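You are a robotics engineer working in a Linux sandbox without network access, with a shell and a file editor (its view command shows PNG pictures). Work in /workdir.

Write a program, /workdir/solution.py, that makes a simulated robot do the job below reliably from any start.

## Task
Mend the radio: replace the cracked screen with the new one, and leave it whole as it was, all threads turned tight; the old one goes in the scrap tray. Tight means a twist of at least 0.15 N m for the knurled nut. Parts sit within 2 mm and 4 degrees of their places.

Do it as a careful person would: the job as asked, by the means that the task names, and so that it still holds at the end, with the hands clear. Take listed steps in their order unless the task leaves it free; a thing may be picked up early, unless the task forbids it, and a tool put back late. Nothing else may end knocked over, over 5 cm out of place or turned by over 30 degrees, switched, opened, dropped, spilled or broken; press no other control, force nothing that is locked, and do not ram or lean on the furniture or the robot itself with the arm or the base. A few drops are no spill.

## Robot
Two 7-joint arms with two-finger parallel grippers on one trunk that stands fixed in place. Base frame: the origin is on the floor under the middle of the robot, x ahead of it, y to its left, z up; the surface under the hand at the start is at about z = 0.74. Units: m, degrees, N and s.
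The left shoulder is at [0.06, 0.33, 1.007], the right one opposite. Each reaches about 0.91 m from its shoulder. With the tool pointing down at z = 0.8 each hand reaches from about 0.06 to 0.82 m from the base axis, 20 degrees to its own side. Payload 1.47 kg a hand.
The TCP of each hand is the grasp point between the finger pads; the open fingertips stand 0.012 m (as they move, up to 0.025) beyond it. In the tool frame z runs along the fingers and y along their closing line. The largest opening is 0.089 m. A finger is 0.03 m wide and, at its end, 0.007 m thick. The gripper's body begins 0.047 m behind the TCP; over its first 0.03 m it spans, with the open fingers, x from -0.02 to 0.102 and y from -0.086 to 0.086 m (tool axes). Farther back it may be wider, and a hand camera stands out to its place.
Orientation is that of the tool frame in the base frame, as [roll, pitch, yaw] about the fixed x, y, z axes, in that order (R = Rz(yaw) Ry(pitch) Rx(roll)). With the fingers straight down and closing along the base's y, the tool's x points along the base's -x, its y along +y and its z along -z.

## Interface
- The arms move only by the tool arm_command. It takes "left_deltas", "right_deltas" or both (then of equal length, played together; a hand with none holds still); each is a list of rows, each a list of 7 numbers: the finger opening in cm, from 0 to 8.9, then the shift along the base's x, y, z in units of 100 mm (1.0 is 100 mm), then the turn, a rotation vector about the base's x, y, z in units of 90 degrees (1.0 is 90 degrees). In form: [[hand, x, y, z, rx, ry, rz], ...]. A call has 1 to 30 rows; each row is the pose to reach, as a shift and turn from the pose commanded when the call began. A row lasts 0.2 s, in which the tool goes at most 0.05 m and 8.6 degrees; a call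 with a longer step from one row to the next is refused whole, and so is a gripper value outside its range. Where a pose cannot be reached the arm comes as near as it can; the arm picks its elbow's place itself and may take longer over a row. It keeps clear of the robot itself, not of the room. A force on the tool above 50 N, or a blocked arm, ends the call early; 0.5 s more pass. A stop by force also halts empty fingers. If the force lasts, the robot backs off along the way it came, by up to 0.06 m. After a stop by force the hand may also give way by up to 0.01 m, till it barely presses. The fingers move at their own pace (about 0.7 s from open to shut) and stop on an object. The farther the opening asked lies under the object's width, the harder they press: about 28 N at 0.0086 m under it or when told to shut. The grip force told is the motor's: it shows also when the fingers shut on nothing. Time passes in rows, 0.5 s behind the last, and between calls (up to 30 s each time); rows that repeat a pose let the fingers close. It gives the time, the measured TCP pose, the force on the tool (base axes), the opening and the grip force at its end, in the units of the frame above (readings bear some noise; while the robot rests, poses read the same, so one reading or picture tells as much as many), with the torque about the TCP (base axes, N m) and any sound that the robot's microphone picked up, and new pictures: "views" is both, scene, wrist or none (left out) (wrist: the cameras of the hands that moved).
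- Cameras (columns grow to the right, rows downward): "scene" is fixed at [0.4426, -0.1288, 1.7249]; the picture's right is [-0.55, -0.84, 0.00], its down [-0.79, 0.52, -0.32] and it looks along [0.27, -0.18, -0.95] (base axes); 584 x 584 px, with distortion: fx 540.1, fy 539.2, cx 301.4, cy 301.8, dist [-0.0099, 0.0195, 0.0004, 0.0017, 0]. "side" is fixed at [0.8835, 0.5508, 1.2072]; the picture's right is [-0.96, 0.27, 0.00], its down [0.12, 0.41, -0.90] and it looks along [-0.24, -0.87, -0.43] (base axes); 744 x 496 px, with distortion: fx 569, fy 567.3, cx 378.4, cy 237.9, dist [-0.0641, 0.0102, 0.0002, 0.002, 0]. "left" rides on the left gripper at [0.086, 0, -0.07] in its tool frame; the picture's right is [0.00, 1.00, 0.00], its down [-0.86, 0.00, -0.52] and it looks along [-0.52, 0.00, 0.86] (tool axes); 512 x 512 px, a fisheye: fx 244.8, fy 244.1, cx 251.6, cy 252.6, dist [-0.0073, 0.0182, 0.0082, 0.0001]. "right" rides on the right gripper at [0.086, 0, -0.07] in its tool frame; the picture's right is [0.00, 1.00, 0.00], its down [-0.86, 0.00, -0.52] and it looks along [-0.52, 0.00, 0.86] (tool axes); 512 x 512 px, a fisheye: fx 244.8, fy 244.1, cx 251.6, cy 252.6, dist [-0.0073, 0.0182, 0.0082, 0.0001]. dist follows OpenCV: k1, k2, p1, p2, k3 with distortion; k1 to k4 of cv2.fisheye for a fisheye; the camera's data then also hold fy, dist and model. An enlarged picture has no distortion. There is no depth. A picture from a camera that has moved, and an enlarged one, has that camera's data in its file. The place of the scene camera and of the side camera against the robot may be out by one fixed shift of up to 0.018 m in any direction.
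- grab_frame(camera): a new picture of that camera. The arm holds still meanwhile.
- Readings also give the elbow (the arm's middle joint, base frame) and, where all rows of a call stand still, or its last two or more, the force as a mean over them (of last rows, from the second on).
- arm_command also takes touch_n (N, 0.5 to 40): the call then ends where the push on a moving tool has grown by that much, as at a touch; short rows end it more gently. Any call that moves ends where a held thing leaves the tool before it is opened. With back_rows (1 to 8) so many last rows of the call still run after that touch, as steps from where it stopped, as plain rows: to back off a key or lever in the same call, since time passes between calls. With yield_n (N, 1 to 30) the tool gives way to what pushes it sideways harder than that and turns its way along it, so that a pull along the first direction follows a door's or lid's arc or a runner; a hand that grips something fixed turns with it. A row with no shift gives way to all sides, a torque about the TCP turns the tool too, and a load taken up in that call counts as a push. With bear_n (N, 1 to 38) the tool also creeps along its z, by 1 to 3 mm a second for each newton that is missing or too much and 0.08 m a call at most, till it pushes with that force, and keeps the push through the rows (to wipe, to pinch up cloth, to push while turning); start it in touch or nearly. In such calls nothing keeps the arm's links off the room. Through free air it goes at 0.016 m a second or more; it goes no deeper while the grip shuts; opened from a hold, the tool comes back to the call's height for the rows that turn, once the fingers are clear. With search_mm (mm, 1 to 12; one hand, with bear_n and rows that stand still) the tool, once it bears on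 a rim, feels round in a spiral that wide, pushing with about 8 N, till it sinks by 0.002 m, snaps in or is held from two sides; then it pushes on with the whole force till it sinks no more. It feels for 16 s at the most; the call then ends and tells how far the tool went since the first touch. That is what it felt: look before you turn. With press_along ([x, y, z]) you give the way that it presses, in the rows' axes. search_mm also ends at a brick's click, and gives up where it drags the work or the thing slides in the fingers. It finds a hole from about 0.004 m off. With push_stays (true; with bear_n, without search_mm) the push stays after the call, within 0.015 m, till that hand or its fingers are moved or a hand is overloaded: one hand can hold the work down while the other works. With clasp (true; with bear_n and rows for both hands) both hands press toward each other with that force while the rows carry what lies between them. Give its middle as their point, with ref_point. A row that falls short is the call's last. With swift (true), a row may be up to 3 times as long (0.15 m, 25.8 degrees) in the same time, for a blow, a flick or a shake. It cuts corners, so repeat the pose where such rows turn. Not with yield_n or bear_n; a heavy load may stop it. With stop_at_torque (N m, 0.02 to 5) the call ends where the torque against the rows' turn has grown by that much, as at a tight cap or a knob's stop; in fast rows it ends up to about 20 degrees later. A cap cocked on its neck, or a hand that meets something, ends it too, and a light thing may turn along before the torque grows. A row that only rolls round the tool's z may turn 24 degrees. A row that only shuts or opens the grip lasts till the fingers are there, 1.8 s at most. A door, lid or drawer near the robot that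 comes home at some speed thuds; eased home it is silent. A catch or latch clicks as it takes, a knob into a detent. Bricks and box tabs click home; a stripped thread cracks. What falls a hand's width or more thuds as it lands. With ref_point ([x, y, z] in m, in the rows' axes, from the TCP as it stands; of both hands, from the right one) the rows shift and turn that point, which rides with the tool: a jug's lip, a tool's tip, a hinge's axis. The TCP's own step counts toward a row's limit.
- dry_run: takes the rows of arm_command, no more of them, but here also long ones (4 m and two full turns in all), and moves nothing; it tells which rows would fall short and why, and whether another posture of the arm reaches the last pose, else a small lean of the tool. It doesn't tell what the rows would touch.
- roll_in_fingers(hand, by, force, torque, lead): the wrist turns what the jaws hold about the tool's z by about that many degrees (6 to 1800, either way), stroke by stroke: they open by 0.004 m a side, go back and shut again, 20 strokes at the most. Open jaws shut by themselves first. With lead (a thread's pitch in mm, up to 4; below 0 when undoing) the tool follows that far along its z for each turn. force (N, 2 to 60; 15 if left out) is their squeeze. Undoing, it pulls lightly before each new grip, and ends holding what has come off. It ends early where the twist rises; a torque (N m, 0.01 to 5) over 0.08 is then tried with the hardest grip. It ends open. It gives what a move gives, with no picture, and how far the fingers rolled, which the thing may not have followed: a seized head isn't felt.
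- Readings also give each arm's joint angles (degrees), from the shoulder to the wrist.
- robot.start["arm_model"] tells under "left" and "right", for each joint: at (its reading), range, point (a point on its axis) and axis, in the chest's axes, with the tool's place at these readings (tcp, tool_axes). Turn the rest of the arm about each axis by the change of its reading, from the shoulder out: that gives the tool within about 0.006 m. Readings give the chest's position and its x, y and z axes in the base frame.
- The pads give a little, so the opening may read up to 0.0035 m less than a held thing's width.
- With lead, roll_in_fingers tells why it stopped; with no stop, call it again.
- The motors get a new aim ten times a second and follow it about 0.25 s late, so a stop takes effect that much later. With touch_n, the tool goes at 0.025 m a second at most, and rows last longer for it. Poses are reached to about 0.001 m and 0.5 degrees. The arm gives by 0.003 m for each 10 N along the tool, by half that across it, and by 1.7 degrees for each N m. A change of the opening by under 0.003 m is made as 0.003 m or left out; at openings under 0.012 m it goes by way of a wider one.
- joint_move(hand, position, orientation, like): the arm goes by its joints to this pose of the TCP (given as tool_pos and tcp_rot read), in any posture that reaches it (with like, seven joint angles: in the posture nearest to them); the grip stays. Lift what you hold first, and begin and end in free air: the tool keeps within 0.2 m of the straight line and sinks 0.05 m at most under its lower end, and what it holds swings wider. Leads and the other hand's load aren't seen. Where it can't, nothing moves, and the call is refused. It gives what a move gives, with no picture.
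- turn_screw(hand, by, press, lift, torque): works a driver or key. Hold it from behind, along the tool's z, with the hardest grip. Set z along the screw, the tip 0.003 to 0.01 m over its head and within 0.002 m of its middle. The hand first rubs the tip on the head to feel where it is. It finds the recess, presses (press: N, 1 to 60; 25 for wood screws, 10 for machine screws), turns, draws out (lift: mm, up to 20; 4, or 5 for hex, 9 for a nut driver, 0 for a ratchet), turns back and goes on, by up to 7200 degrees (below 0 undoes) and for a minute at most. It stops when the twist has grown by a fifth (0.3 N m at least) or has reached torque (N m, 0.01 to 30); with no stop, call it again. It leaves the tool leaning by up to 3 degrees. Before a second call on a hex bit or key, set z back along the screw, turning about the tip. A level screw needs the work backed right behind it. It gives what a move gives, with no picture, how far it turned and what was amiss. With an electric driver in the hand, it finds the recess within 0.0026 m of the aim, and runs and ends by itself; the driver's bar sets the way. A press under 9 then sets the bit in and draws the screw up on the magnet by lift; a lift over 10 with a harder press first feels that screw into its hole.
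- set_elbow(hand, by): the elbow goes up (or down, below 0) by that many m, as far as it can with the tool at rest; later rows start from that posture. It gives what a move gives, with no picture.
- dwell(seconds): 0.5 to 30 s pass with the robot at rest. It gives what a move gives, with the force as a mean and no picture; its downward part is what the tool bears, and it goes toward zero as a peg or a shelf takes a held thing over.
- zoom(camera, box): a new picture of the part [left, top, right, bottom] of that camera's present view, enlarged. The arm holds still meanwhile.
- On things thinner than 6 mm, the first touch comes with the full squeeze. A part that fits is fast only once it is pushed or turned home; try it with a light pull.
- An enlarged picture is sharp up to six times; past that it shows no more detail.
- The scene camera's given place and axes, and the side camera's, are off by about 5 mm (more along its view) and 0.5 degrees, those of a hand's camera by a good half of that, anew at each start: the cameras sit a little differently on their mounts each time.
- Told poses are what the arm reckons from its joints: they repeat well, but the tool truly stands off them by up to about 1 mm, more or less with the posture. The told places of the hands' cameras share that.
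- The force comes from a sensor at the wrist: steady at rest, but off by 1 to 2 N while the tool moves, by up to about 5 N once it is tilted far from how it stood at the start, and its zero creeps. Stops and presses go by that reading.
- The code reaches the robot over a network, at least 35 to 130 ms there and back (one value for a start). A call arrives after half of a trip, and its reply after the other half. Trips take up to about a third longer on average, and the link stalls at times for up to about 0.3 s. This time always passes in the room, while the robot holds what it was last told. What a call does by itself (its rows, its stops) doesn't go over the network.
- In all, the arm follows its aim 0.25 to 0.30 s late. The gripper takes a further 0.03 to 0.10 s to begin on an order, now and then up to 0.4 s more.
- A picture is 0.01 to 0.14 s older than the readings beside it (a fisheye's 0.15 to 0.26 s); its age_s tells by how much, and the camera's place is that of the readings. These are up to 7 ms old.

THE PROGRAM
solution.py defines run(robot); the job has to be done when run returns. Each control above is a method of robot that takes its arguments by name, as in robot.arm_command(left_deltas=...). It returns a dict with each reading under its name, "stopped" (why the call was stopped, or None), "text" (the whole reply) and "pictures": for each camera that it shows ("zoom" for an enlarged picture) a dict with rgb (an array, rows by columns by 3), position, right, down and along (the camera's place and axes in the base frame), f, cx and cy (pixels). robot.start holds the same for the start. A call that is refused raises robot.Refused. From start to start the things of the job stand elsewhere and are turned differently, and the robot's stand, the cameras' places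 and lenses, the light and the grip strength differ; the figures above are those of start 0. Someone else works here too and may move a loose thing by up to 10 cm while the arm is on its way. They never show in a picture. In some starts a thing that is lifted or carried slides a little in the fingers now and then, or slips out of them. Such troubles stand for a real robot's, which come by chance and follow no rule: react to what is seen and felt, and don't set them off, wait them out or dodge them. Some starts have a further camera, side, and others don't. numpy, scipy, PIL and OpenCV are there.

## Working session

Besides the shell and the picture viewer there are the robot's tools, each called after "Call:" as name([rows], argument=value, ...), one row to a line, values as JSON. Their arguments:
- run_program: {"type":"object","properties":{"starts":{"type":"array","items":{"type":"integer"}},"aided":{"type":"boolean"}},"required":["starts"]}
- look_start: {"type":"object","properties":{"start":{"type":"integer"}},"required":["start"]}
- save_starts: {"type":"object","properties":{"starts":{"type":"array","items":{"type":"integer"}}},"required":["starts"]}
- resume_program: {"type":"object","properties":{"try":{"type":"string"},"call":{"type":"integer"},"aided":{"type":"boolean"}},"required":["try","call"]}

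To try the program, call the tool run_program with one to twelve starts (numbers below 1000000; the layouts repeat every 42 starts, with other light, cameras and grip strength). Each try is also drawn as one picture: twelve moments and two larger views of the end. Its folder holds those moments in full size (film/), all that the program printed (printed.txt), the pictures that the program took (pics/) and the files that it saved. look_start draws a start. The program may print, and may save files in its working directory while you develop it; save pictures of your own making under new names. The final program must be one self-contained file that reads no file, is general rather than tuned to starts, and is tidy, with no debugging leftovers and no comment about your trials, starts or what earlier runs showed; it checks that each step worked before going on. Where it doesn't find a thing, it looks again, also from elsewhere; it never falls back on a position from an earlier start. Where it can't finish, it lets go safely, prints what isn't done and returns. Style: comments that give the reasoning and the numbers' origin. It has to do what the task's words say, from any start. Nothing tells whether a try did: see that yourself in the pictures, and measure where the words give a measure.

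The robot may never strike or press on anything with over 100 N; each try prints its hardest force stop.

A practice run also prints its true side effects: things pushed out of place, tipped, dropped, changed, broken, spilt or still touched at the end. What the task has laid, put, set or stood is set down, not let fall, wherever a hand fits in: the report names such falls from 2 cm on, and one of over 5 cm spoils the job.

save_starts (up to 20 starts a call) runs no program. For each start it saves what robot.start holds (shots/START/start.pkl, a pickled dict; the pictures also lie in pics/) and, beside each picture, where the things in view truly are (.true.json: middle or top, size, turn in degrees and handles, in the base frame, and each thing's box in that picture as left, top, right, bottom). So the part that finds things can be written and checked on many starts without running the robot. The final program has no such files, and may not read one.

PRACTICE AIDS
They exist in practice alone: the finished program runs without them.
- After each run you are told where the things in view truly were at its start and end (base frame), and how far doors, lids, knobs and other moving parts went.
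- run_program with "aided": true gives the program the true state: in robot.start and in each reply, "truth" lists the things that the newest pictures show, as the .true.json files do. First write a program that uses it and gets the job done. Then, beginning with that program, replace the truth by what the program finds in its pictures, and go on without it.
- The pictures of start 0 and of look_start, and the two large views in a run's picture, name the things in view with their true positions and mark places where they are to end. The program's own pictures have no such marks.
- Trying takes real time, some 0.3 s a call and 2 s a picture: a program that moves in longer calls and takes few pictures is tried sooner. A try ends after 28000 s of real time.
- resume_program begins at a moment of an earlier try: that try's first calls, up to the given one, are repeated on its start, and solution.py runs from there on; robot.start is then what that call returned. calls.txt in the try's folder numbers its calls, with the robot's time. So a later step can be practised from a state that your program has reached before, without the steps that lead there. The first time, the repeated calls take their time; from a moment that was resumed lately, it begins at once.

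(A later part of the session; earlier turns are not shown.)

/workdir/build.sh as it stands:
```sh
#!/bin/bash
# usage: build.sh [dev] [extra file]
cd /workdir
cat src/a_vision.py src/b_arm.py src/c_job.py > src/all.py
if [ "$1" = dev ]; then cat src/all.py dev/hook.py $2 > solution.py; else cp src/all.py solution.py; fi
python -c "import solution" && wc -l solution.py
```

```bash
cd /workdir && sed -n 351,700p src/c_job.py; cat dev/drop.py; cat dev/hook.py; python dev/mock.py | grep -vc ' OK '
```

```text
        part = arm.part
        arm.go(arm.above(T @ inv(arm.held)))
        sure = self.measure_hold(arm)
        tool = T @ inv(arm.held)
        arm.go(arm.above(tool))
        arm.feel_down(tool, 12 * MM, 2.5)
        part.spot = None
        if sure and arm.tool[2, 3] > tool[2, 3] + 10 * MM:  # more than it slides, and less than any thing's height
            self.mat[self.away_from(T) < part.shape.radius] = False
            raise Trouble(f'the {part.name} met something on its way down')
        arm.let_go()
        part.pose, part.lost = T, not sure
        arm.move(arm.above(arm.aim), step=0.02)

    def set_aside(self, arm):
        part, grasp = arm.part, inv(arm.held)
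        turn = pose(yaw=yaw_of(arm.tool @ arm.held))
        near = arm.tool if part.spot is None else part.spot
        self.set_down(arm, self.free_spot(part, near, lambda T: arm.serves(grasp, T @ turn)) @ turn)

    def relay(self, part, taker, near, wanted=lambda T: True):
        """Lays the part at a wanted place where `taker` gets it with an upright hand, as near to `near` as may be."""
        arm = self.pick_anyhow(part)
        grasp = inv(arm.held)

        def lying(T):
            T = T @ pose(yaw=taker.outward(T) - part.yaws[0])
            return min((T, T @ pose(yaw=180)), key=lambda P: abs(wrap(yaw_of(P @ grasp) - arm.outward(P))))

        def usable(T):
            beyond = moved(lying(T), apply(pose(yaw=taker.outward(T)), [5 * MM, 0, 0]))  # it may come to lie there
            return wanted(T) and arm.serves(grasp, lying(T)) and bool(self.grasps(taker, part, [lying(T), beyond], 0))

        self.set_down(arm, lying(self.free_spot(part, near, usable)))
        self.find(part)

    def turn_over(self, part):
        """Gives a tumbled part a quarter turn, or first lays it where the hand can do that.

        The fingers take it pointing 50 degrees ahead and set it down pointing 35 degrees back: that keeps the wrist
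        over the radio's height and the camera 1 cm off the table. The part rocks the last 5 degrees by itself."""
        arm, (length, _, height) = self.right, part.shape.size

        def in_range(T):  # both tilts are reached from here
            return 0.45 < norm((T - arm.shoulder)[:2, 3]) < 0.53

        def off_course(yaw):
            return abs(wrap(yaw_of(part.pose) + yaw - arm.outward(part.pose)))

        spot, yaw = self.free_spot(part, part.pose, in_range), min(part.yaws, key=off_course)
        if distance(part.pose, spot) > 0.03 or off_course(yaw) > 20:
            self.relay(part, arm, spot, in_range)
            return
        # The fingers are 30 mm wide. So placed, one corner passes 2 mm over the mat at first, and the other one
        # meets the mat after the turn while the part is within 4 mm of it.
        grasp = pose(yaw=yaw) @ hand(length / 2 - 4.5 * MM, 0, max(13.5 * MM, height / 2), 0, 50) @ pose(z=-TIP)
        self.pick(arm, part, grasp)
        self.set_down(arm, hand(*spot[:2, 3], TABLE + 8 * MM, arm.outward(spot), -35) @ pose(z=-TIP) @ arm.held)

    def in_tray(self, T):
        """Whether T lies over the tray's floor (124 x 94 mm), with room for half a small part round it."""
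        return (abs(apply(inv(self.tray.pose), T[:3, 3])) < [0.052, 0.037, TRAY.size[2] / 2]).all()

    def rescue(self, part):
        """Finds a part that has fallen, and handles it till it shows upright on the mat or on its own stud."""
        if part in self.nuts:  # on its stud it may be fast already, and would take the radio along
            self.find_radio()
        for _ in range(8):  # three quarter turns at most, and the part may have to be laid anew for each
            T = self.find(part)
            if part.tumbled:
                self.turn_over(part)
                continue
            on_mat = T[2, 3] < TABLE + 2.5 * MM and lean(T, np.eye(4)) < 5 and not self.in_tray(T)
            on_stud = part in self.nuts and self.plate.fitted and distance(T, self.body.pose @ part.seat) < 4 * MM
            if on_mat or on_stud:
                part.fitted, part.lost = on_stud, False
                return
            self.set_aside(self.pick_anyhow(part))
            part.lost = True
        raise Trouble(f'the {part.name} does not come to lie upright')

    def free_hands(self):
        for arm in self.arms:
            if arm.part:
                self.set_aside(arm)
            elif arm.opening == 0:
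                arm.open()

    def recover(self):
        """Brings about the state that every step begins from: empty hands, and each part in its seat or on the mat."""
        self.free_hands()
        for part in self.parts:
            if part.lost:
                self.rescue(part)

    # ------------------------------------------------------------ the nuts

    def on_nut(self, nut, yaw):
        return self.body.pose @ nut.seat @ nut.grasp(yaw - yaw_of(self.body.pose), 0)

    def grip_nut(self, nut, wrist):
        """Takes a nut on its stud, with the last joint wound to this angle so that a whole stroke is free."""
        self.find_radio()
        arm = self.use(self.right)
        arm.open_for(NUT.size[0])
        arm.go(arm.above(self.on_nut(nut, arm.outward(nut.pose))))
        arm.wind(wrist)
        self.confirm_radio(arm)
        tool = self.on_nut(nut, yaw_of(arm.aim))
        arm.go(arm.above(tool))
        if not arm.lower(tool, 5, 5 * MM):
            raise Trouble(f'something is in the way of the fingers at the {nut.name}')
        arm.shut_on(nut)
        return arm

    def regrip(self, arm, nut, degrees):
        """Rolls back for another stroke, and follows the nut along its thread."""
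        arm.open()
        arm.roll(degrees)
        arm.move(self.on_nut(nut, yaw_of(arm.aim)))
        arm.shut_on(nut)

    @staticmethod
    def lift_nut(arm, nut):
        nut.turned, nut.pose = THREAD, arm.tool @ inv(nut.grasp(0, 0))
        arm.hold(nut)
        arm.wind(0)

    def unscrew(self, nut):
        if not nut.fitted:
            return
        arm = self.grip_nut(nut, 140)
        for _ in range(2 * THREAD // STROKE):
            arm.roll(STROKE)
            nut.turned += STROKE
            if nut.turned >= THREAD and not arm.tug():
                self.lift_nut(arm, nut)
                self.set_aside(arm)
                return
            self.regrip(arm, nut, -STROKE)
        raise Trouble(f'the {nut.name} does not come off')

    def catch_thread(self, arm, nut):
        """The first stroke, under a light push since the shutting fingers lift a loose nut by up to 2 mm."""
        arm.lower(moved(arm.aim, -4 * MM * UP), 3, 2 * MM)
        arm.rise(-MM)
        arm.roll(-STROKE)
        if not arm.tug():
            self.lift_nut(arm, nut)
            raise Trouble(f'the {nut.name} did not catch its thread')
        nut.turned = THREAD - STROKE
        self.regrip(arm, nut, STROKE)

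    def screw_on(self, nut):
        """Runs the nut down till the twist rises, then goes on in small steps and reads the twist at rest each time."""
        self.install(self.plate)
        self.install(nut)
        arm = self.grip_nut(nut, -140)
        if nut.turned >= THREAD:
            self.catch_thread(arm, nut)
        room, firm, feel = STROKE, 0, 0
        while firm < 2:
            if nut.turned < -3 * STROKE:
                nut.turned = 0
                raise Trouble(f'the {nut.name} does not come tight')
            if room < 6:
                self.regrip(arm, nut, STROKE - room)
                room = STROKE
            before = yaw_of(arm.aim)
            if feel:  # a stop comes late and lets the twist off; 8 steps take that up again, or show it was false
                arm.roll(-6)
                twist = arm.read('moment')[2] - arm.idle_twist
                firm += twist >= TIGHT
                feel = 8 if twist > TIGHT / 2 else feel - 1
            elif arm.roll(-room, 23.9 if nut.turned > 3 * STROKE else 12, stop_at_torque=TIGHT):
                feel = 8
            turn = (before - yaw_of(arm.aim) + 20) % 360 - 20
            room, nut.turned = room - turn, nut.turned - turn
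        arm.open()
        if nut.turned > 3 * STROKE:  # the thread may catch up to a turn early or late, but no more
            self.unscrew(nut)
            raise Trouble(f'the {nut.name} jammed on its way down')

    # ------------------------------------------------------------ the other parts

    def remove(self, part):
        if part.fitted:
            self.find_radio()
            self.set_aside(self.pick_anyhow(part))

    def bin_place(self, arm, grasp):
        """How the screen is to lie on the tray's floor, 4 mm up, so that the hand points straight out from its arm."""
        return pose(*self.tray.pose[:2, 3], TABLE + 4 * MM, arm.outward(self.tray.pose) - yaw_of(grasp))

    def bin_grasp(self, arm):
        """A clear grasp that gets the cracked screen into the tray, or None. In the radio there is no room to tilt."""
        screen = self.old
        return next((grasp for grasp in self.grasps(arm, screen, [screen.pose], 0 if screen.fitted else 55)
                     if arm.serves(grasp, self.bin_place(arm, grasp)) and not self.clashes(screen, grasp)), None)

    def scrap(self):
        screen, tray = self.old, self.tray
        self.find(tray)
        self.locate(screen)
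        if self.in_tray(screen.pose):
            return
        # The right hand gets 0.72 m out with little tilt; beyond that the nearer arm carries it.
        arm = min(self.arms, key=lambda arm: max(distance(arm.shoulder, tray.pose), 0.72))
        if self.bin_grasp(arm) is None or screen.fitted and arm is self.left:
            self.relay(screen, arm, tray.pose)
        grasp = self.bin_grasp(arm)
        if grasp is None:
            raise Trouble('the scrap tray is out of reach')
        self.pick(arm, screen, grasp)
        arm.go(arm.above(self.bin_place(arm, inv(arm.held)) @ inv(arm.held)))
        tray.pose = self.confirm(arm, tray)
        self.set_down(arm, self.bin_place(arm, inv(arm.held)))
        if not self.in_tray(self.find(screen)):
            raise Trouble('the cracked screen does not show in the tray')
        screen.lost = False

    def fitting_grasp(self, part):
        """A clear grasp for the right hand and the part's place in the radio's axes, turned least; or None.

        The hand stays upright so as to clear the sticks; only the plate's high lug allows some tilt."""
        places = [part.seat @ pose(yaw=yaw) for yaw in range(0, 360, part.shape.period or 30)]
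        places.sort(key=lambda place: angle(self.body.pose @ place, part.pose))
        for place in places:
            for grasp in self.grasps(self.right, part, [part.pose, self.body.pose @ place], 15 * (part is self.plate)):
                if not self.clashes(part, grasp):
                    return grasp, place
        return None

    def install(self, part):
        if part.fitted:
            return
        arm = self.right
        self.find_radio()
        self.find(part)
        if self.fitting_grasp(part) is None:
            self.relay(part, arm, self.body.pose)
        choice = self.fitting_grasp(part)
        if choice is None:
            raise Trouble(f'the hand cannot take the {part.name} to its seat')
        grasp, place = choice
        self.pick(arm, part, grasp)

        # The seats leave about 0.5 mm of play, which is also the arm's scatter: after a miss, it tries all round.
        for shift in [STILL, *(apply(arm.tool @ pose(yaw=yaw), [MM, 0, 0]) - arm.tool[:3, 3]
                               for yaw in (180, 0, 120, -120, 60, -60))]:
            if self.insert(arm, place, shift):
                break
        else:
            raise Trouble(f'the {part.name} does not go into its seat')
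        arm.let_go()

        # Till it has been seen in its seat, it counts as fallen.
        part.pose, part.lost = self.body.pose @ place, True
        arm.move(arm.above(arm.aim), step=0.02)
        seen = self.confirm(arm, part)
        if distance(seen, part.pose) > 3 * MM or lean(seen, part.pose) > (10 if part in self.nuts else 4):
            raise Trouble(f'the {part.name} does not sit in its seat')
        part.fitted, part.lost = True, False

    def insert(self, arm, place, shift):
        """Measures the radio and the held part, and lowers that into its place. Returns whether it went home."""
        part = arm.part
        hover = arm.above(self.body.pose @ place @ inv(arm.held))
        arm.go(hover @ pose(-0.1 * (part is self.plate)))  # the plate would hide the radio
        self.confirm_radio(arm)
        seat = moved(self.body.pose @ place, shift)
        arm.go(arm.above(seat @ inv(arm.held)))
        if not self.measure_hold(arm):
            raise Trouble(f'the {part.name} cannot be made out in the fingers')
        tool = seat @ inv(arm.held)
        arm.go(arm.above(tool))
        arm.feel_down(tool, part.entry + 4 * MM, 3)

        # A chamfer feels like a rim at first, but gives way to a push: 4 mm of the arm's give make about 6 N.
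        last, left = np.inf, (arm.tool - tool)[2, 3]
        while 2 * MM < left < min(last - MM, part.entry + 3 * MM):
            arm.move(moved(tool, UP * max(left - 4 * MM, 0)), step=MM, rest=2)
            if part is self.plate and (arm.tool - tool)[2, 3] > left - MM:  # the frame has play: it may catch the rim
                arm.rub()
            last, left = left, (arm.tool - tool)[2, 3]
        if left <= 2 * MM:
            return True
        arm.move(moved(arm.aim, UP * (arm.tool - arm.aim)[2, 3]))
        return part in self.nuts and arm.tug()  # one that has slid down in the fingers is home sooner

    # ------------------------------------------------------------ the whole job

    def steps(self):
        yield 'find the radio', self.calibrate
        yield 'find the scrap tray and the new screen', self.survey
        for nut in self.nuts:
            yield f'unscrew the {nut.name}', partial(self.unscrew, nut)
        for part in (self.plate, self.frame):
            yield f'take out the {part.name}', partial(self.remove, part)
        yield 'put the cracked screen in the scrap tray', self.scrap
        for part in (self.new, self.frame, self.plate):
            yield f'fit the {part.name}', partial(self.install, part)
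        for nut in self.nuts:
            yield f'screw the {nut.name} on tight', partial(self.screw_on, nut)
        yield 'see that the cracked screen still lies in the tray', self.scrap

    def attempt(self, name, *actions):
        """Does the actions in turn, and begins again after trouble, up to 8 times. Returns whether they got done."""
        for _ in range(8):
            try:
                for action in actions:
                    action()
                return True
            except (Trouble, self.robot.Refused) as trouble:
                print(f'{name}: {trouble}')
        return False

    def withdraw(self, arm):
        """Parks the arm. What it could not set aside, it first lowers onto whatever is under it."""
        if arm.part:
            arm.lower(moved(arm.aim, UP * (TABLE - arm.aim[2, 3])), 3, 2 * MM)
            arm.let_go()
        self.park(arm)


def run(robot):
    job = Job(robot)
    steps = list(job.steps())
    while steps and job.attempt(steps[0][0], job.recover, steps[0][1]):
        print(f'done: {steps.pop(0)[0]}')
    job.attempt('free the hands', job.free_hands)
    for arm in job.arms:
        job.attempt(f'take the {arm.side} hand away', partial(job.withdraw, arm))
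    print('not done: ' + '; '.join(name for name, _ in steps) if steps else 'the radio is mended')

# ======== forced drops (development only)
_D = dict(rng=None, left=4, carry=False)
def _drop(arm, how):
    _D['left'] -= 1
    print('DROP', arm.part.name, how, '#%d' % _S['n'], _show(arm.tool @ arm.held))
    opening = arm.opening
    arm.set_fingers(arm.width + 0.012)
    arm.set_fingers(0.0)
_hold = Arm.hold
def _h(self, part):
    if _D['rng'] is None:
        _D['rng'] = np.random.default_rng(int(self.robot.start['pictures']['scene']['rgb'].sum()))
    r = _D['rng'].random()
    _D['carry'] = False
    if _D['left'] and r < 0.25:
        self.part, self.held, part.fitted = part, inv(self.tool) @ part.pose, False
        self.rise(min(_D['rng'].uniform(0.01, 0.045), (self.above(self.aim) - self.aim)[2, 3]), step=8 * MM)
        _drop(self, 'lifting')
    _hold(self, part)
    _D['carry'] = _D['left'] and r > 0.85
Arm.hold = _h
_travel = Arm.travel
def _t(self, T):
    if self.part and _D['carry'] and distance(self.aim, T) > 0.04:
        _D['carry'] = False
        self.move(moved(self.aim, (T - self.aim)[:3, 3] * _D['rng'].uniform(0, 1)), step=0.025)
        _drop(self, 'carrying')
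    return _travel(self, T)
Arm.travel = _t
_note = Arm.note
def _n(self, reply):
    if 'truth' in reply: _S['truth'] = reply['truth']
    return _note(self, reply)
Arm.note = _n


# ======== development hook
import time as _time, pickle as _pickle, traceback as _tb, sys as _sys, os as _os
np.set_printoptions(precision=2, suppress=True, linewidth=220)
_S = dict(n=0, job=None, depth=0)
_NAMES = {id(v): k for k, v in list(globals().items()) if isinstance(v, Shape)}
_NAMES.update({id(t): _NAMES[id(k)] + ('_flip', '_edge')[i] for k, ts in TUMBLED.items() for i, t in enumerate(ts)})
_print = print
def print(*a):
    with open('log.txt', 'a') as f: _print(*a, file=f)
    if not str(a[0]).startswith(('  ', 'done')): _print(*a)
def _show(T): return 'None' if T is None else '(%.1f %.1f %.1f | %.1f %.1f %.1f)' % (*(T[:3, 3] * 1000), *Rotation.from_matrix(T[:3, :3]).as_euler('xyz', degrees=True))
def _log(*a): print('  [%6.1f #%d]' % (_S['job'].right.readings['clock'] if _S['job'] else 0, _S['n']), *a)
def _caller():
    f = _sys._getframe(2)
    while f.f_code.co_name.startswith(('<', 'best_of', '_')): f = f.f_back
    return f.f_code.co_name + '<' + f.f_back.f_code.co_name
def _draw(view, shape, P, q):
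    if hasattr(view, 'number') and q >= getattr(view, 'best', -1):
        view.best = q
        im = (255 * np.clip(view.picture['rgb'] / 255 * 1.5, 0, 1) ** .8).astype(np.uint8)[..., ::-1].copy()
        pts, ac, fo, c, off = match_edges(view, shape, P, MM)
        for p, cc, o in zip(view.project(apply(P, pts)), c, off):
            cv2.circle(im, tuple(np.round(p * 8).astype(int)), 8, (0, 255, 0) if cc > CONTRAST and abs(o) < .6 * MM else (0, 0, 255), -1, cv2.LINE_AA, 3)
        cv2.imwrite('f%04d.jpg' % view.number, im)
def _wrap(fn, tag):
    def g(view, shape, T, *a, **k):
        _S['depth'] += 1
        try: q, P = fn(view, shape, T, *a, **k)
        finally: _S['depth'] -= 1
        if not _S['depth']:
            _log(tag, _NAMES.get(id(shape)), _caller(), _show(P), 'd', _show(inv(T) @ P), 'q %.2f' % q, 'pic', getattr(view, 'number', '-'))
            _draw(view, shape, P, q)
        return q, P
    return g
fit, fit_askew, recognise, refit = _wrap(fit, 'fit'), _wrap(fit_askew, 'askew'), _wrap(recognise, 'recog'), _wrap(refit, 'fit')
_cand = candidates
def candidates(view, shape, z, centre, half, count):
    r = _cand(view, shape, z, centre, half, count)
    if not _S['depth']: _log('cand', _NAMES.get(id(shape)), ' '.join('%.2f(%d %d %d)' % (s, *T[:3, 3] * 1000) for s, T in r))
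    return r
_view = Arm.view
def _v(self, *a, **k):
    v = _view(self, *a, **k); v.number = _S['n']
    _pickle.dump(dict(picture={k: x for k, x in v.picture.items() if k != 'rgb'}, png=cv2.imencode('.png', v.picture['rgb'])[1], camera=v.camera, mat=v.mat, blockers=v.blockers, tool=self.tool), open('v%04d.pkl' % v.number, 'wb'))
    return v
Arm.view = _v
class _Robot:
    def __init__(s, r): s._r, s.start, s.Refused = r, r.start, r.Refused
    def __getattr__(s, name):
        def call(**k):
            _S['n'] += 1
            r = getattr(s._r, name)(**k)
            if name in ('arm_command', 'joint_move', 'roll_in_fingers'):
                h = k.get('hand') or ('left' if 'left_deltas' in k else 'right'); rows = k.get(h + '_deltas', [[0] * 7])
                opts = {a: b for a, b in k.items() if 'deltas' not in a}
                j = r[h + '_joint angles']
                print('    [%6.1f #%d]' % (r['clock'], _S['n']), h[0], _sys._getframe(2).f_code.co_name, len(rows), np.array(rows[-1]) * [1, 100, 100, 100, 90, 90, 90], opts or '', '->', np.array(r[h + '_tool_pos']) * 1000, r[h + '_tcp_rot'], 'F', r[h + '_ft_force'], 'Mz', r[h + '_moment'][2], 'w', r[h + '_grip_width'], 'g', r[h + '_gripper_force'], 'j', '%d %d %d %d' % (j[0], j[1], j[2], j[6]), '|', ' / '.join(r['text'].split('chest axes')[1].split('\n')[1:])[:330].replace("the force on the tool changed by as much as was asked; the commanded pose now lies on the row's line, as far along as the tool got", 'TOUCH'))
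            return r
        return call
_init = Job.__init__
def _i(self, robot): _init(self, robot); _S['job'] = self
Job.__init__ = _i
_cal = camera_seat
def camera_seat(s, z):
    m, r = _cal(s, z); _log('mount', _show(m), 'misfit %.1f' % r); return m, r
_spot = Job.free_spot
def _fs(self, part, near, usable):
    T = _spot(self, part, near, usable); _log('spot', part.name, _show(T))
    im = cv2.cvtColor(self.mat.astype(np.uint8) * 120, cv2.COLOR_GRAY2BGR)
    for t, P in [(t, P) for t in self.things for P in (t.pose, t.spot) if P is not None] + [(part, T)]:
        cv2.circle(im, tuple(np.round((P[1::-1, 3] - self.ground[0, 0, 1::-1]) / .005).astype(int)), int(t.shape.radius / .005), (0, 0, 255) if P is T else (0, 255, 255))
    cv2.imwrite('spot%04d.png' % _S['n'], im[::-1, ::-1])
    return T
Job.free_spot = _fs
_att = Job.attempt
def _a(self, name, *actions):
    _log('step', name)
    st = dict(name=name, mat=np.packbits(self.mat), things=[{k: v for k, v in vars(t).items() if k in ('pose', 'spot', 'fitted', 'lost', 'turned')} for t in self.things],
              arms=[dict(mount=a.mount, aim=a.aim, opening=a.opening, width=a.width, mat=a.first_view.mat) for a in self.arms], parked=[a.side for a in self.parked])
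    _pickle.dump(st, open('state%04d.pkl' % _S['n'], 'wb'))
    return _att(self, name, *actions)
Job.attempt = _a
_run = run
def run(robot):
    try: _run(_Robot(robot))
    except Exception: print(_tb.format_exc())
    print('END clock', _S['job'].right.readings['clock'], 'calls', _S['n'])
0
```

```bash
cd /workdir && mkdir -p old/src_035 && cp src/*.py old/src_035/ && ./build.sh dev dev/drop.py
```

```text
1527 solution.py
```

Call:
run_program(starts=[147,148,150,151,152,153,154,155,156,157,158,159], aided=true)

```text
start 147: the program ran to its end; ended at 4813 s after 1816 calls; force stops 0; side effects: none; picture: runs/035_start147/film.png
truly, at the start (base frame, m): radio body middle [0.659, -0.319, 0.773], turned -150.0 degrees; new screen middle [0.73, -0.084, 0.749], turned -38.0 degrees; screen frame middle [0.626, -0.262, 0.775], turned -150.0 degrees; face plate middle [0.649, -0.302, 0.783], turned -150.0 degrees; knurled nut middle [0.679, -0.227, 0.789], turned -150.0 degrees; knurled nut middle [0.568, -0.291, 0.789], turned -150.0 degrees; cracked screen middle [0.626, -0.262, 0.77], turned -150.0 degrees; scrap top [0.664, 0.074, 0.744], turned -83.0 degrees; scrap tray middle [0.664, 0.074, 0.752], turned -83.0 degrees
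truly, at the end (base frame, m): radio body middle [0.658, -0.318, 0.773], turned -150.0 degrees; new screen middle [0.73, -0.084, 0.749], turned -38.0 degrees; screen frame middle [0.52, -0.15, 0.749], turned -150.0 degrees; face plate middle [0.492, -0.401, 0.757], turned -151.0 degrees; knurled nut middle [0.615, -0.105, 0.747], turned -59.0 degrees; knurled nut middle [0.46, -0.24, 0.747], turned -61.0 degrees; cracked screen middle [0.641, 0.062, 0.77], turned 156.0 degrees; scrap top [0.664, 0.074, 0.744], turned -83.0 degrees
DROP face plate carrying #161 (491.8 -400.5 815.8 | 0.0 0.1 -150.5)
take out the face plate: the face plate slipped out of the fingers
DROP cracked screen carrying #197 (619.9 -235.9 815.8 | 0.0 0.0 -150.3)
put the cracked screen in the scrap tray: the cracked screen slipped out of the fingers
DROP cracked screen carrying #234 (628.0 48.8 817.0 | 0.0 0.0 -149.8)
put the cracked screen in the scrap tray: the cracked screen slipped out of the fingers
put the cracked screen in the scrap tray: the cracked screen is nowhere to be seen
put the cracked screen in the scrap tray: the cracked screen is nowhere to be seen
put the cracked screen in the scrap tray: the cracked screen is nowhere to be seen
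put the cracked screen in the scrap tray: the cracked screen is not where it should be
put the cracked screen in the scrap tray: the cracked screen is nowhere to be seen
put the cracked screen in the scrap tray: the cracked screen is nowhere to be seen
not done: put the cracked screen in the scrap tray; fit the new screen; fit the screen frame; fit the face plate; screw the left nut on tight; screw the right nut on tight; see that the cracked screen still lies in the tray
END clock 4813.0 calls 1816

start 148: the program ran to its end; ended at 911 s after 560 calls; force stops 0; side effects: none; picture: runs/035_start148/film.png
truly, at the start (base frame, m): radio body middle [0.771, -0.215, 0.773], turned -83.0 degrees; new screen middle [0.787, 0.002, 0.749], turned 24.0 degrees; screen frame middle [0.705, -0.223, 0.775], turned -83.0 degrees; face plate middle [0.751, -0.217, 0.783], turned -83.0 degrees; knurled nut middle [0.693, -0.16, 0.789], turned -83.0 degrees; knurled nut middle [0.709, -0.287, 0.789], turned -83.0 degrees; cracked screen middle [0.705, -0.223, 0.77], turned -83.0 degrees; scrap top [0.699, 0.228, 0.744], turned -46.0 degrees; scrap tray middle [0.699, 0.228, 0.752], turned -46.0 degrees
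truly, at the end (base frame, m): radio body middle [0.769, -0.214, 0.773], turned -82.0 degrees; new screen middle [0.704, -0.223, 0.77], turned 98.0 degrees; screen frame middle [0.704, -0.222, 0.775], turned -82.0 degrees; face plate middle [0.75, -0.217, 0.783], turned -82.0 degrees; knurled nut middle [0.692, -0.16, 0.789], turned -35.0 degrees; knurled nut middle [0.709, -0.287, 0.789], turned -24.0 degrees; cracked screen middle [0.7, 0.228, 0.753], turned 171.0 degrees; scrap top [0.699, 0.228, 0.744], turned -46.0 degrees
DROP right nut lifting #145 (709.2 -287.0 812.0 | 0.0 0.2 153.2)
unscrew the right nut: the right nut slipped out of the fingers
DROP screen frame lifting #201 (704.5 -224.3 796.0 | 0.0 0.0 -82.2)
take out the screen frame: the screen frame slipped out of the fingers
take out the screen frame: the screen frame slipped out of the fingers
DROP face plate carrying #355 (562.9 -245.3 816.4 | -0.5 0.0 -82.2)
fit the face plate: the face plate slipped out of the fingers
DROP face plate carrying #374 (571.2 -244.7 816.7 | -0.4 -0.0 -82.4)
fit the face plate: the face plate slipped out of the fingers
the radio is mended
END clock 911.1 calls 560

start 150: the program ran to its end; ended at 921 s after 542 calls; force stops 0; side effects: none; picture: runs/035_start150/film.png
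truly, at the start (base frame, m): radio body middle [0.54, -0.145, 0.773], turned -60.0 degrees; new screen middle [0.635, 0.014, 0.749], turned -7.0 degrees; screen frame middle [0.483, -0.178, 0.775], turned -60.0 degrees; face plate middle [0.523, -0.155, 0.783], turned -60.0 degrees; knurled nut middle [0.447, -0.124, 0.789], turned -60.0 degrees; knurled nut middle [0.511, -0.235, 0.789], turned -60.0 degrees; cracked screen middle [0.483, -0.178, 0.77], turned -60.0 degrees; scrap top [0.569, 0.172, 0.744], turned -104.0 degrees; scrap tray middle [0.569, 0.172, 0.752], turned -104.0 degrees
truly, at the end (base frame, m): radio body middle [0.536, -0.148, 0.773], turned -61.0 degrees; new screen middle [0.479, -0.179, 0.77], turned -61.0 degrees; screen frame middle [0.479, -0.179, 0.775], turned -61.0 degrees; face plate middle [0.519, -0.157, 0.783], turned -61.0 degrees; knurled nut middle [0.444, -0.125, 0.789], turned 0.0 degrees; knurled nut middle [0.506, -0.237, 0.789], turned 74.0 degrees; cracked screen middle [0.568, 0.172, 0.753], turned -17.0 degrees; scrap top [0.569, 0.172, 0.744], turned -104.0 degrees
DROP right nut lifting #138 (511.1 -234.8 815.8 | -0.1 0.2 159.3)
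unscrew the right nut: the right nut slipped out of the fingers
DROP right nut carrying #161 (493.4 -253.1 816.1 | 0.2 -0.2 7.3)
unscrew the right nut: the right nut slipped out of the fingers
DROP face plate lifting #178 (522.3 -155.2 801.5 | 0.1 0.0 -59.4)
take out the face plate: the face plate slipped out of the fingers
DROP screen frame carrying #296 (412.4 -211.5 816.8 | -0.3 0.1 -59.0)
fit the screen frame: the screen frame slipped out of the fingers
the radio is mended
END clock 920.5 calls 542

start 151: the program ran to its end; ended at 852 s after 499 calls; force stops 0; side effects: none; picture: runs/035_start151/film.png
truly, at the start (base frame, m): radio body middle [0.504, -0.098, 0.773], turned -160.0 degrees; new screen middle [0.618, 0.135, 0.749], turned 80.0 degrees; screen frame middle [0.481, -0.036, 0.775], turned -160.0 degrees; face plate middle [0.497, -0.079, 0.783], turned -160.0 degrees; knurled nut middle [0.54, -0.01, 0.789], turned -160.0 degrees; knurled nut middle [0.42, -0.055, 0.789], turned -160.0 degrees; cracked screen middle [0.481, -0.036, 0.77], turned -160.0 degrees; scrap top [0.475, 0.138, 0.744], turned -63.0 degrees; scrap tray middle [0.475, 0.138, 0.752], turned -63.0 degrees; leaflet middle [0.847, 0.059, 0.873], turned -102.0 degrees
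truly, at the end (base frame, m): radio body middle [0.503, -0.099, 0.773], turned -159.0 degrees; new screen middle [0.48, -0.037, 0.77], turned 21.0 degrees; screen frame middle [0.48, -0.038, 0.775], turned -159.0 degrees; face plate middle [0.496, -0.081, 0.783], turned -159.0 degrees; knurled nut middle [0.538, -0.011, 0.789], turned -128.0 degrees; knurled nut middle [0.419, -0.056, 0.789], turned -127.0 degrees; cracked screen middle [0.474, 0.138, 0.753], turned -132.0 degrees; scrap top [0.475, 0.138, 0.744], turned -63.0 degrees
DROP left nut carrying #82 (563.4 -3.2 815.7 | 0.0 -0.1 33.9)
unscrew the left nut: the left nut slipped out of the fingers
DROP right nut lifting #146 (420.1 -54.4 811.2 | 0.1 0.1 -173.9)
unscrew the right nut: the right nut slipped out of the fingers
DROP face plate lifting #186 (497.1 -78.7 776.6 | 0.0 0.0 -159.1)
DROP screen frame lifting #206 (480.5 -37.2 797.1 | 0.0 0.0 -158.8)
take out the screen frame: the screen frame slipped out of the fingers
the radio is mended
END clock 851.9 calls 499

start 152: the program ran to its end; ended at 848 s after 502 calls; force stops 0; side effects: none; picture: runs/035_start152/film.png
truly, at the start (base frame, m): radio body middle [0.786, -0.213, 0.773], turned -88.0 degrees; new screen middle [0.625, -0.166, 0.749], turned 50.0 degrees; screen frame middle [0.72, -0.215, 0.775], turned -88.0 degrees; face plate middle [0.766, -0.213, 0.783], turned -88.0 degrees; knurled nut middle [0.714, -0.151, 0.789], turned -88.0 degrees; knurled nut middle [0.719, -0.279, 0.789], turned -88.0 degrees; cracked screen middle [0.72, -0.215, 0.77], turned -88.0 degrees; scrap top [0.654, 0.013, 0.744], turned -159.0 degrees; scrap tray middle [0.654, 0.013, 0.752], turned -159.0 degrees
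truly, at the end (base frame, m): radio body middle [0.786, -0.213, 0.773], turned -88.0 degrees; new screen middle [0.72, -0.216, 0.77], turned 92.0 degrees; screen frame middle [0.72, -0.216, 0.775], turned -88.0 degrees; face plate middle [0.766, -0.214, 0.783], turned -88.0 degrees; knurled nut middle [0.713, -0.152, 0.789], turned -42.0 degrees; knurled nut middle [0.718, -0.28, 0.789], turned -31.0 degrees; cracked screen middle [0.655, 0.013, 0.753], turned 152.0 degrees; scrap top [0.654, 0.013, 0.744], turned -159.0 degrees
DROP face plate lifting #155 (764.9 -213.7 803.4 | -0.1 0.0 -87.6)
take out the face plate: the face plate slipped out of the fingers
DROP face plate carrying #168 (678.6 -417.3 816.6 | -0.1 -0.0 -87.7)
take out the face plate: the face plate slipped out of the fingers
DROP cracked screen carrying #222 (553.4 52.7 814.8 | 0.0 0.1 150.1)
put the cracked screen in the scrap tray: the cracked screen slipped out of the fingers
screw the right nut on tight: the right nut slipped out of the fingers
the radio is mended
END clock 847.6 calls 502

start 153: the program ran to its end; ended at 882 s after 524 calls; force stops 0; side effects: none; picture: runs/035_start153/film.png
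truly, at the start (base frame, m): radio body middle [0.602, -0.112, 0.773], turned -90.0 degrees; new screen middle [0.392, -0.078, 0.749], turned -72.0 degrees; screen frame middle [0.536, -0.113, 0.775], turned -90.0 degrees; face plate middle [0.582, -0.113, 0.783], turned -90.0 degrees; knurled nut middle [0.532, -0.049, 0.789], turned -90.0 degrees; knurled nut middle [0.533, -0.177, 0.789], turned -90.0 degrees; cracked screen middle [0.536, -0.113, 0.77], turned -90.0 degrees; scrap top [0.544, 0.168, 0.744], turned -72.0 degrees; scrap tray middle [0.544, 0.168, 0.752], turned -72.0 degrees
truly, at the end (base frame, m): radio body middle [0.601, -0.112, 0.773], turned -91.0 degrees; new screen middle [0.536, -0.111, 0.77], turned -91.0 degrees; screen frame middle [0.537, -0.111, 0.775], turned -91.0 degrees; face plate middle [0.582, -0.111, 0.783], turned -91.0 degrees; knurled nut middle [0.532, -0.047, 0.789], turned -32.0 degrees; knurled nut middle [0.531, -0.175, 0.789], turned -26.0 degrees; cracked screen middle [0.543, 0.168, 0.753], turned 161.0 degrees; scrap top [0.544, 0.168, 0.744], turned -72.0 degrees
DROP face plate carrying #157 (581.2 -114.0 815.6 | 0.0 0.0 -90.2)
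take out the face plate: the face plate slipped out of the fingers
DROP face plate lifting #168 (582.5 -112.8 788.6 | -0.0 -0.1 -90.2)
take out the face plate: the face plate slipped out of the fingers
DROP face plate carrying #182 (575.0 -122.0 815.5 | 0.0 0.0 -90.4)
take out the face plate: the face plate slipped out of the fingers
DROP new screen carrying #278 (396.5 -79.8 815.7 | 0.0 0.0 108.0)
fit the new screen: the new screen slipped out of the fingers
the radio is mended
END clock 882.0 calls 524

start 154: the program ran to its end; ended at 827 s after 491 calls; force stops 0; side effects: none; picture: runs/035_start154/film.png
truly, at the start (base frame, m): radio body middle [0.741, -0.132, 0.773], turned -100.0 degrees; new screen middle [0.659, 0.046, 0.749], turned -86.0 degrees; screen frame middle [0.677, -0.12, 0.775], turned -100.0 degrees; face plate middle [0.722, -0.129, 0.783], turned -100.0 degrees; knurled nut middle [0.684, -0.057, 0.789], turned -100.0 degrees; knurled nut middle [0.661, -0.183, 0.789], turned -100.0 degrees; cracked screen middle [0.677, -0.12, 0.77], turned -100.0 degrees; scrap top [0.825, 0.155, 0.744], turned -110.0 degrees
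truly, at the end (base frame, m): radio body middle [0.741, -0.13, 0.773], turned -101.0 degrees; new screen middle [0.677, -0.117, 0.77], turned -101.0 degrees; screen frame middle [0.677, -0.117, 0.775], turned -101.0 degrees; face plate middle [0.722, -0.126, 0.783], turned -102.0 degrees; knurled nut middle [0.685, -0.054, 0.789], turned -47.0 degrees; knurled nut middle [0.66, -0.179, 0.789], turned -42.0 degrees; cracked screen middle [0.825, 0.155, 0.753], turned 167.0 degrees; scrap top [0.825, 0.155, 0.744], turned -110.0 degrees
DROP screen frame lifting #178 (676.9 -120.2 804.4 | 0.0 0.1 -100.1)
take out the screen frame: the screen frame slipped out of the fingers
DROP cracked screen lifting #231 (585.3 140.2 749.9 | 0.0 0.0 160.3)
the radio is mended
END clock 827.3 calls 491

start 155: the program ran to its end; ended at 852 s after 510 calls; force stops 0; side effects: none; picture: runs/035_start155/film.png
truly, at the start (base frame, m): radio body middle [0.648, -0.089, 0.773], turned -123.0 degrees; new screen middle [0.534, 0.125, 0.749], turned 78.0 degrees; screen frame middle [0.593, -0.053, 0.775], turned -123.0 degrees; face plate middle [0.632, -0.078, 0.783], turned -123.0 degrees; knurled nut middle [0.625, 0.003, 0.789], turned -123.0 degrees; knurled nut middle [0.555, -0.104, 0.789], turned -123.0 degrees; cracked screen middle [0.593, -0.053, 0.77], turned -123.0 degrees; scrap top [0.609, 0.292, 0.744], turned -61.0 degrees; scrap tray middle [0.609, 0.292, 0.752], turned -61.0 degrees
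truly, at the end (base frame, m): radio body middle [0.648, -0.088, 0.773], turned -124.0 degrees; new screen middle [0.593, -0.051, 0.77], turned 55.0 degrees; screen frame middle [0.593, -0.051, 0.775], turned -124.0 degrees; face plate middle [0.632, -0.077, 0.783], turned -124.0 degrees; knurled nut middle [0.626, 0.004, 0.789], turned -81.0 degrees; knurled nut middle [0.554, -0.102, 0.789], turned -67.0 degrees; cracked screen middle [0.608, 0.291, 0.753], turned 176.0 degrees; scrap top [0.609, 0.292, 0.744], turned -61.0 degrees; scrap tray middle [0.609, 0.292, 0.752], turned -61.0 degrees
DROP left nut carrying #88 (513.2 20.8 815.7 | 0.0 0.0 34.9)
unscrew the left nut: the left nut slipped out of the fingers
DROP screen frame carrying #182 (497.1 5.3 816.6 | -0.2 0.2 -124.1)
take out the screen frame: the screen frame slipped out of the fingers
DROP screen frame lifting #195 (508.6 10.9 762.6 | -22.0 0.7 -127.2)
take out the screen frame: the screen frame slipped out of the fingers
put the cracked screen in the scrap tray: the fingers did not shut on the cracked screen
DROP cracked screen carrying #252 (406.9 281.0 815.0 | 0.0 0.0 165.7)
put the cracked screen in the scrap tray: the cracked screen slipped out of the fingers
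the radio is mended
END clock 851.8 calls 510

start 156: the program ran to its end; ended at 846 s after 525 calls; force stops 0; side effects: none; picture: runs/035_start156/film.png
truly, at the start (base frame, m): radio body middle [0.734, -0.43, 0.773], turned -132.0 degrees; new screen middle [0.47, -0.259, 0.749], turned 3.0 degrees; screen frame middle [0.685, -0.385, 0.775], turned -132.0 degrees; face plate middle [0.719, -0.416, 0.783], turned -132.0 degrees; knurled nut middle [0.725, -0.335, 0.789], turned -132.0 degrees; knurled nut middle [0.639, -0.43, 0.789], turned -132.0 degrees; cracked screen middle [0.685, -0.385, 0.77], turned -132.0 degrees; scrap top [0.672, -0.088, 0.744], turned -31.0 degrees; scrap tray middle [0.672, -0.088, 0.752], turned -31.0 degrees
truly, at the end (base frame, m): radio body middle [0.733, -0.429, 0.773], turned -135.0 degrees; new screen middle [0.687, -0.383, 0.77], turned 45.0 degrees; screen frame middle [0.687, -0.383, 0.775], turned -135.0 degrees; face plate middle [0.72, -0.415, 0.783], turned -135.0 degrees; knurled nut middle [0.729, -0.334, 0.789], turned 140.0 degrees; knurled nut middle [0.639, -0.425, 0.789], turned -86.0 degrees; cracked screen middle [0.672, -0.088, 0.753], turned -158.0 degrees; scrap top [0.672, -0.088, 0.744], turned -31.0 degrees
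DROP left nut carrying #86 (696.5 -315.1 815.6 | -0.1 -0.1 -2.0)
unscrew the left nut: the left nut slipped out of the fingers
DROP left nut lifting #132 (450.6 -90.2 774.3 | -0.0 0.1 31.5)
unscrew the left nut: the left nut slipped out of the fingers
DROP face plate lifting #225 (719.3 -416.6 776.7 | 0.0 0.0 -132.6)
DROP face plate carrying #333 (494.1 -462.0 816.4 | 0.0 0.0 -132.6)
fit the face plate: the face plate slipped out of the fingers
the radio is mended
END clock 846.1 calls 525

start 157: the program ran to its end; ended at 849 s after 526 calls; force stops 0; side effects: none; picture: runs/035_start157/film.png
truly, at the start (base frame, m): radio body middle [0.56, -0.057, 0.773], turned -104.0 degrees; new screen middle [0.809, -0.101, 0.749], turned -19.0 degrees; screen frame middle [0.496, -0.042, 0.775], turned -104.0 degrees; face plate middle [0.541, -0.053, 0.783], turned -104.0 degrees; knurled nut middle [0.508, 0.021, 0.789], turned -104.0 degrees; knurled nut middle [0.477, -0.103, 0.789], turned -104.0 degrees; cracked screen middle [0.496, -0.042, 0.77], turned -104.0 degrees; scrap top [0.595, 0.167, 0.744], turned 156.0 degrees; scrap tray middle [0.595, 0.167, 0.752], turned 156.0 degrees
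truly, at the end (base frame, m): radio body middle [0.558, -0.06, 0.773], turned -107.0 degrees; new screen middle [0.496, -0.041, 0.77], turned 73.0 degrees; screen frame middle [0.497, -0.041, 0.775], turned -107.0 degrees; face plate middle [0.54, -0.054, 0.783], turned -107.0 degrees; knurled nut middle [0.511, 0.022, 0.789], turned -42.0 degrees; knurled nut middle [0.473, -0.1, 0.789], turned -43.0 degrees; cracked screen middle [0.595, 0.168, 0.753], turned -17.0 degrees; scrap top [0.595, 0.167, 0.744], turned 156.0 degrees
DROP left nut lifting #80 (508.1 21.1 816.0 | -0.1 0.0 -172.9)
unscrew the left nut: the left nut slipped out of the fingers
DROP right nut carrying #162 (420.7 -176.9 815.7 | -0.2 0.1 25.3)
unscrew the right nut: the right nut slipped out of the fingers
DROP face plate lifting #179 (544.8 -53.6 795.9 | 0.0 0.0 -102.1)
take out the face plate: the face plate slipped out of the fingers
DROP cracked screen lifting #231 (499.0 -44.7 780.6 | 0.0 0.0 -101.9)
put the cracked screen in the scrap tray: the cracked screen slipped out of the fingers
the radio is mended
END clock 849.0 calls 526

start 158: the program ran to its end; ended at 832 s after 511 calls; force stops 0; side effects: none; picture: runs/035_start158/film.png
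truly, at the start (base frame, m): radio body middle [0.635, -0.204, 0.773], turned -102.0 degrees; new screen middle [0.714, 0.054, 0.749], turned -102.0 degrees; screen frame middle [0.571, -0.19, 0.775], turned -102.0 degrees; face plate middle [0.616, -0.2, 0.783], turned -102.0 degrees; knurled nut middle [0.58, -0.127, 0.789], turned -102.0 degrees; knurled nut middle [0.553, -0.252, 0.789], turned -102.0 degrees; cracked screen middle [0.571, -0.19, 0.77], turned -102.0 degrees; scrap top [0.575, 0.117, 0.744], turned -121.0 degrees; scrap tray middle [0.575, 0.117, 0.752], turned -121.0 degrees
truly, at the end (base frame, m): radio body middle [0.634, -0.206, 0.773], turned -101.0 degrees; new screen middle [0.57, -0.194, 0.77], turned -101.0 degrees; screen frame middle [0.57, -0.194, 0.775], turned -101.0 degrees; face plate middle [0.615, -0.203, 0.783], turned -101.0 degrees; knurled nut middle [0.577, -0.13, 0.789], turned -42.0 degrees; knurled nut middle [0.554, -0.256, 0.789], turned -45.0 degrees; cracked screen middle [0.574, 0.118, 0.753], turned 158.0 degrees; scrap top [0.575, 0.117, 0.744], turned -121.0 degrees
DROP right nut carrying #144 (504.8 -295.7 815.7 | 0.1 0.0 6.1)
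unscrew the right nut: the right nut slipped out of the fingers
DROP cracked screen carrying #217 (436.0 176.0 815.6 | 0.2 -0.4 157.8)
put the cracked screen in the scrap tray: the cracked screen slipped out of the fingers
DROP screen frame lifting #300 (420.7 -159.1 774.0 | 0.0 0.0 -101.2)
fit the screen frame: the screen frame slipped out of the fingers
the radio is mended
END clock 832.0 calls 511

start 159: the program ran to its end; ended at 779 s after 470 calls; force stops 0; side effects: none; picture: runs/035_start159/film.png
truly, at the start (base frame, m): radio body middle [0.725, -0.247, 0.773], turned -127.0 degrees; new screen middle [0.528, -0.183, 0.749], turned 129.0 degrees; screen frame middle [0.673, -0.207, 0.775], turned -127.0 degrees; face plate middle [0.709, -0.235, 0.783], turned -127.0 degrees; knurled nut middle [0.708, -0.154, 0.789], turned -127.0 degrees; knurled nut middle [0.631, -0.256, 0.789], turned -127.0 degrees; cracked screen middle [0.673, -0.207, 0.77], turned -127.0 degrees; scrap top [0.765, 0.048, 0.744], turned -112.0 degrees; scrap tray middle [0.765, 0.048, 0.752], turned -112.0 degrees
truly, at the end (base frame, m): radio body middle [0.724, -0.248, 0.773], turned -126.0 degrees; new screen middle [0.671, -0.209, 0.77], turned 54.0 degrees; screen frame middle [0.671, -0.209, 0.775], turned -126.0 degrees; face plate middle [0.708, -0.236, 0.783], turned -126.0 degrees; knurled nut middle [0.706, -0.155, 0.789], turned -54.0 degrees; knurled nut middle [0.63, -0.258, 0.789], turned -60.0 degrees; cracked screen middle [0.764, 0.048, 0.753], turned 158.0 degrees; scrap top [0.765, 0.048, 0.744], turned -112.0 degrees
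DROP screen frame lifting #259 (520.2 -64.1 773.7 | 0.0 0.0 -126.5)
fit the screen frame: the screen frame slipped out of the fingers
DROP right nut carrying #403 (630.6 -256.0 816.9 | -0.1 -0.4 2.9)
screw the right nut on tight: the right nut slipped out of the fingers
the radio is mended
END clock 779.4 calls 470
```

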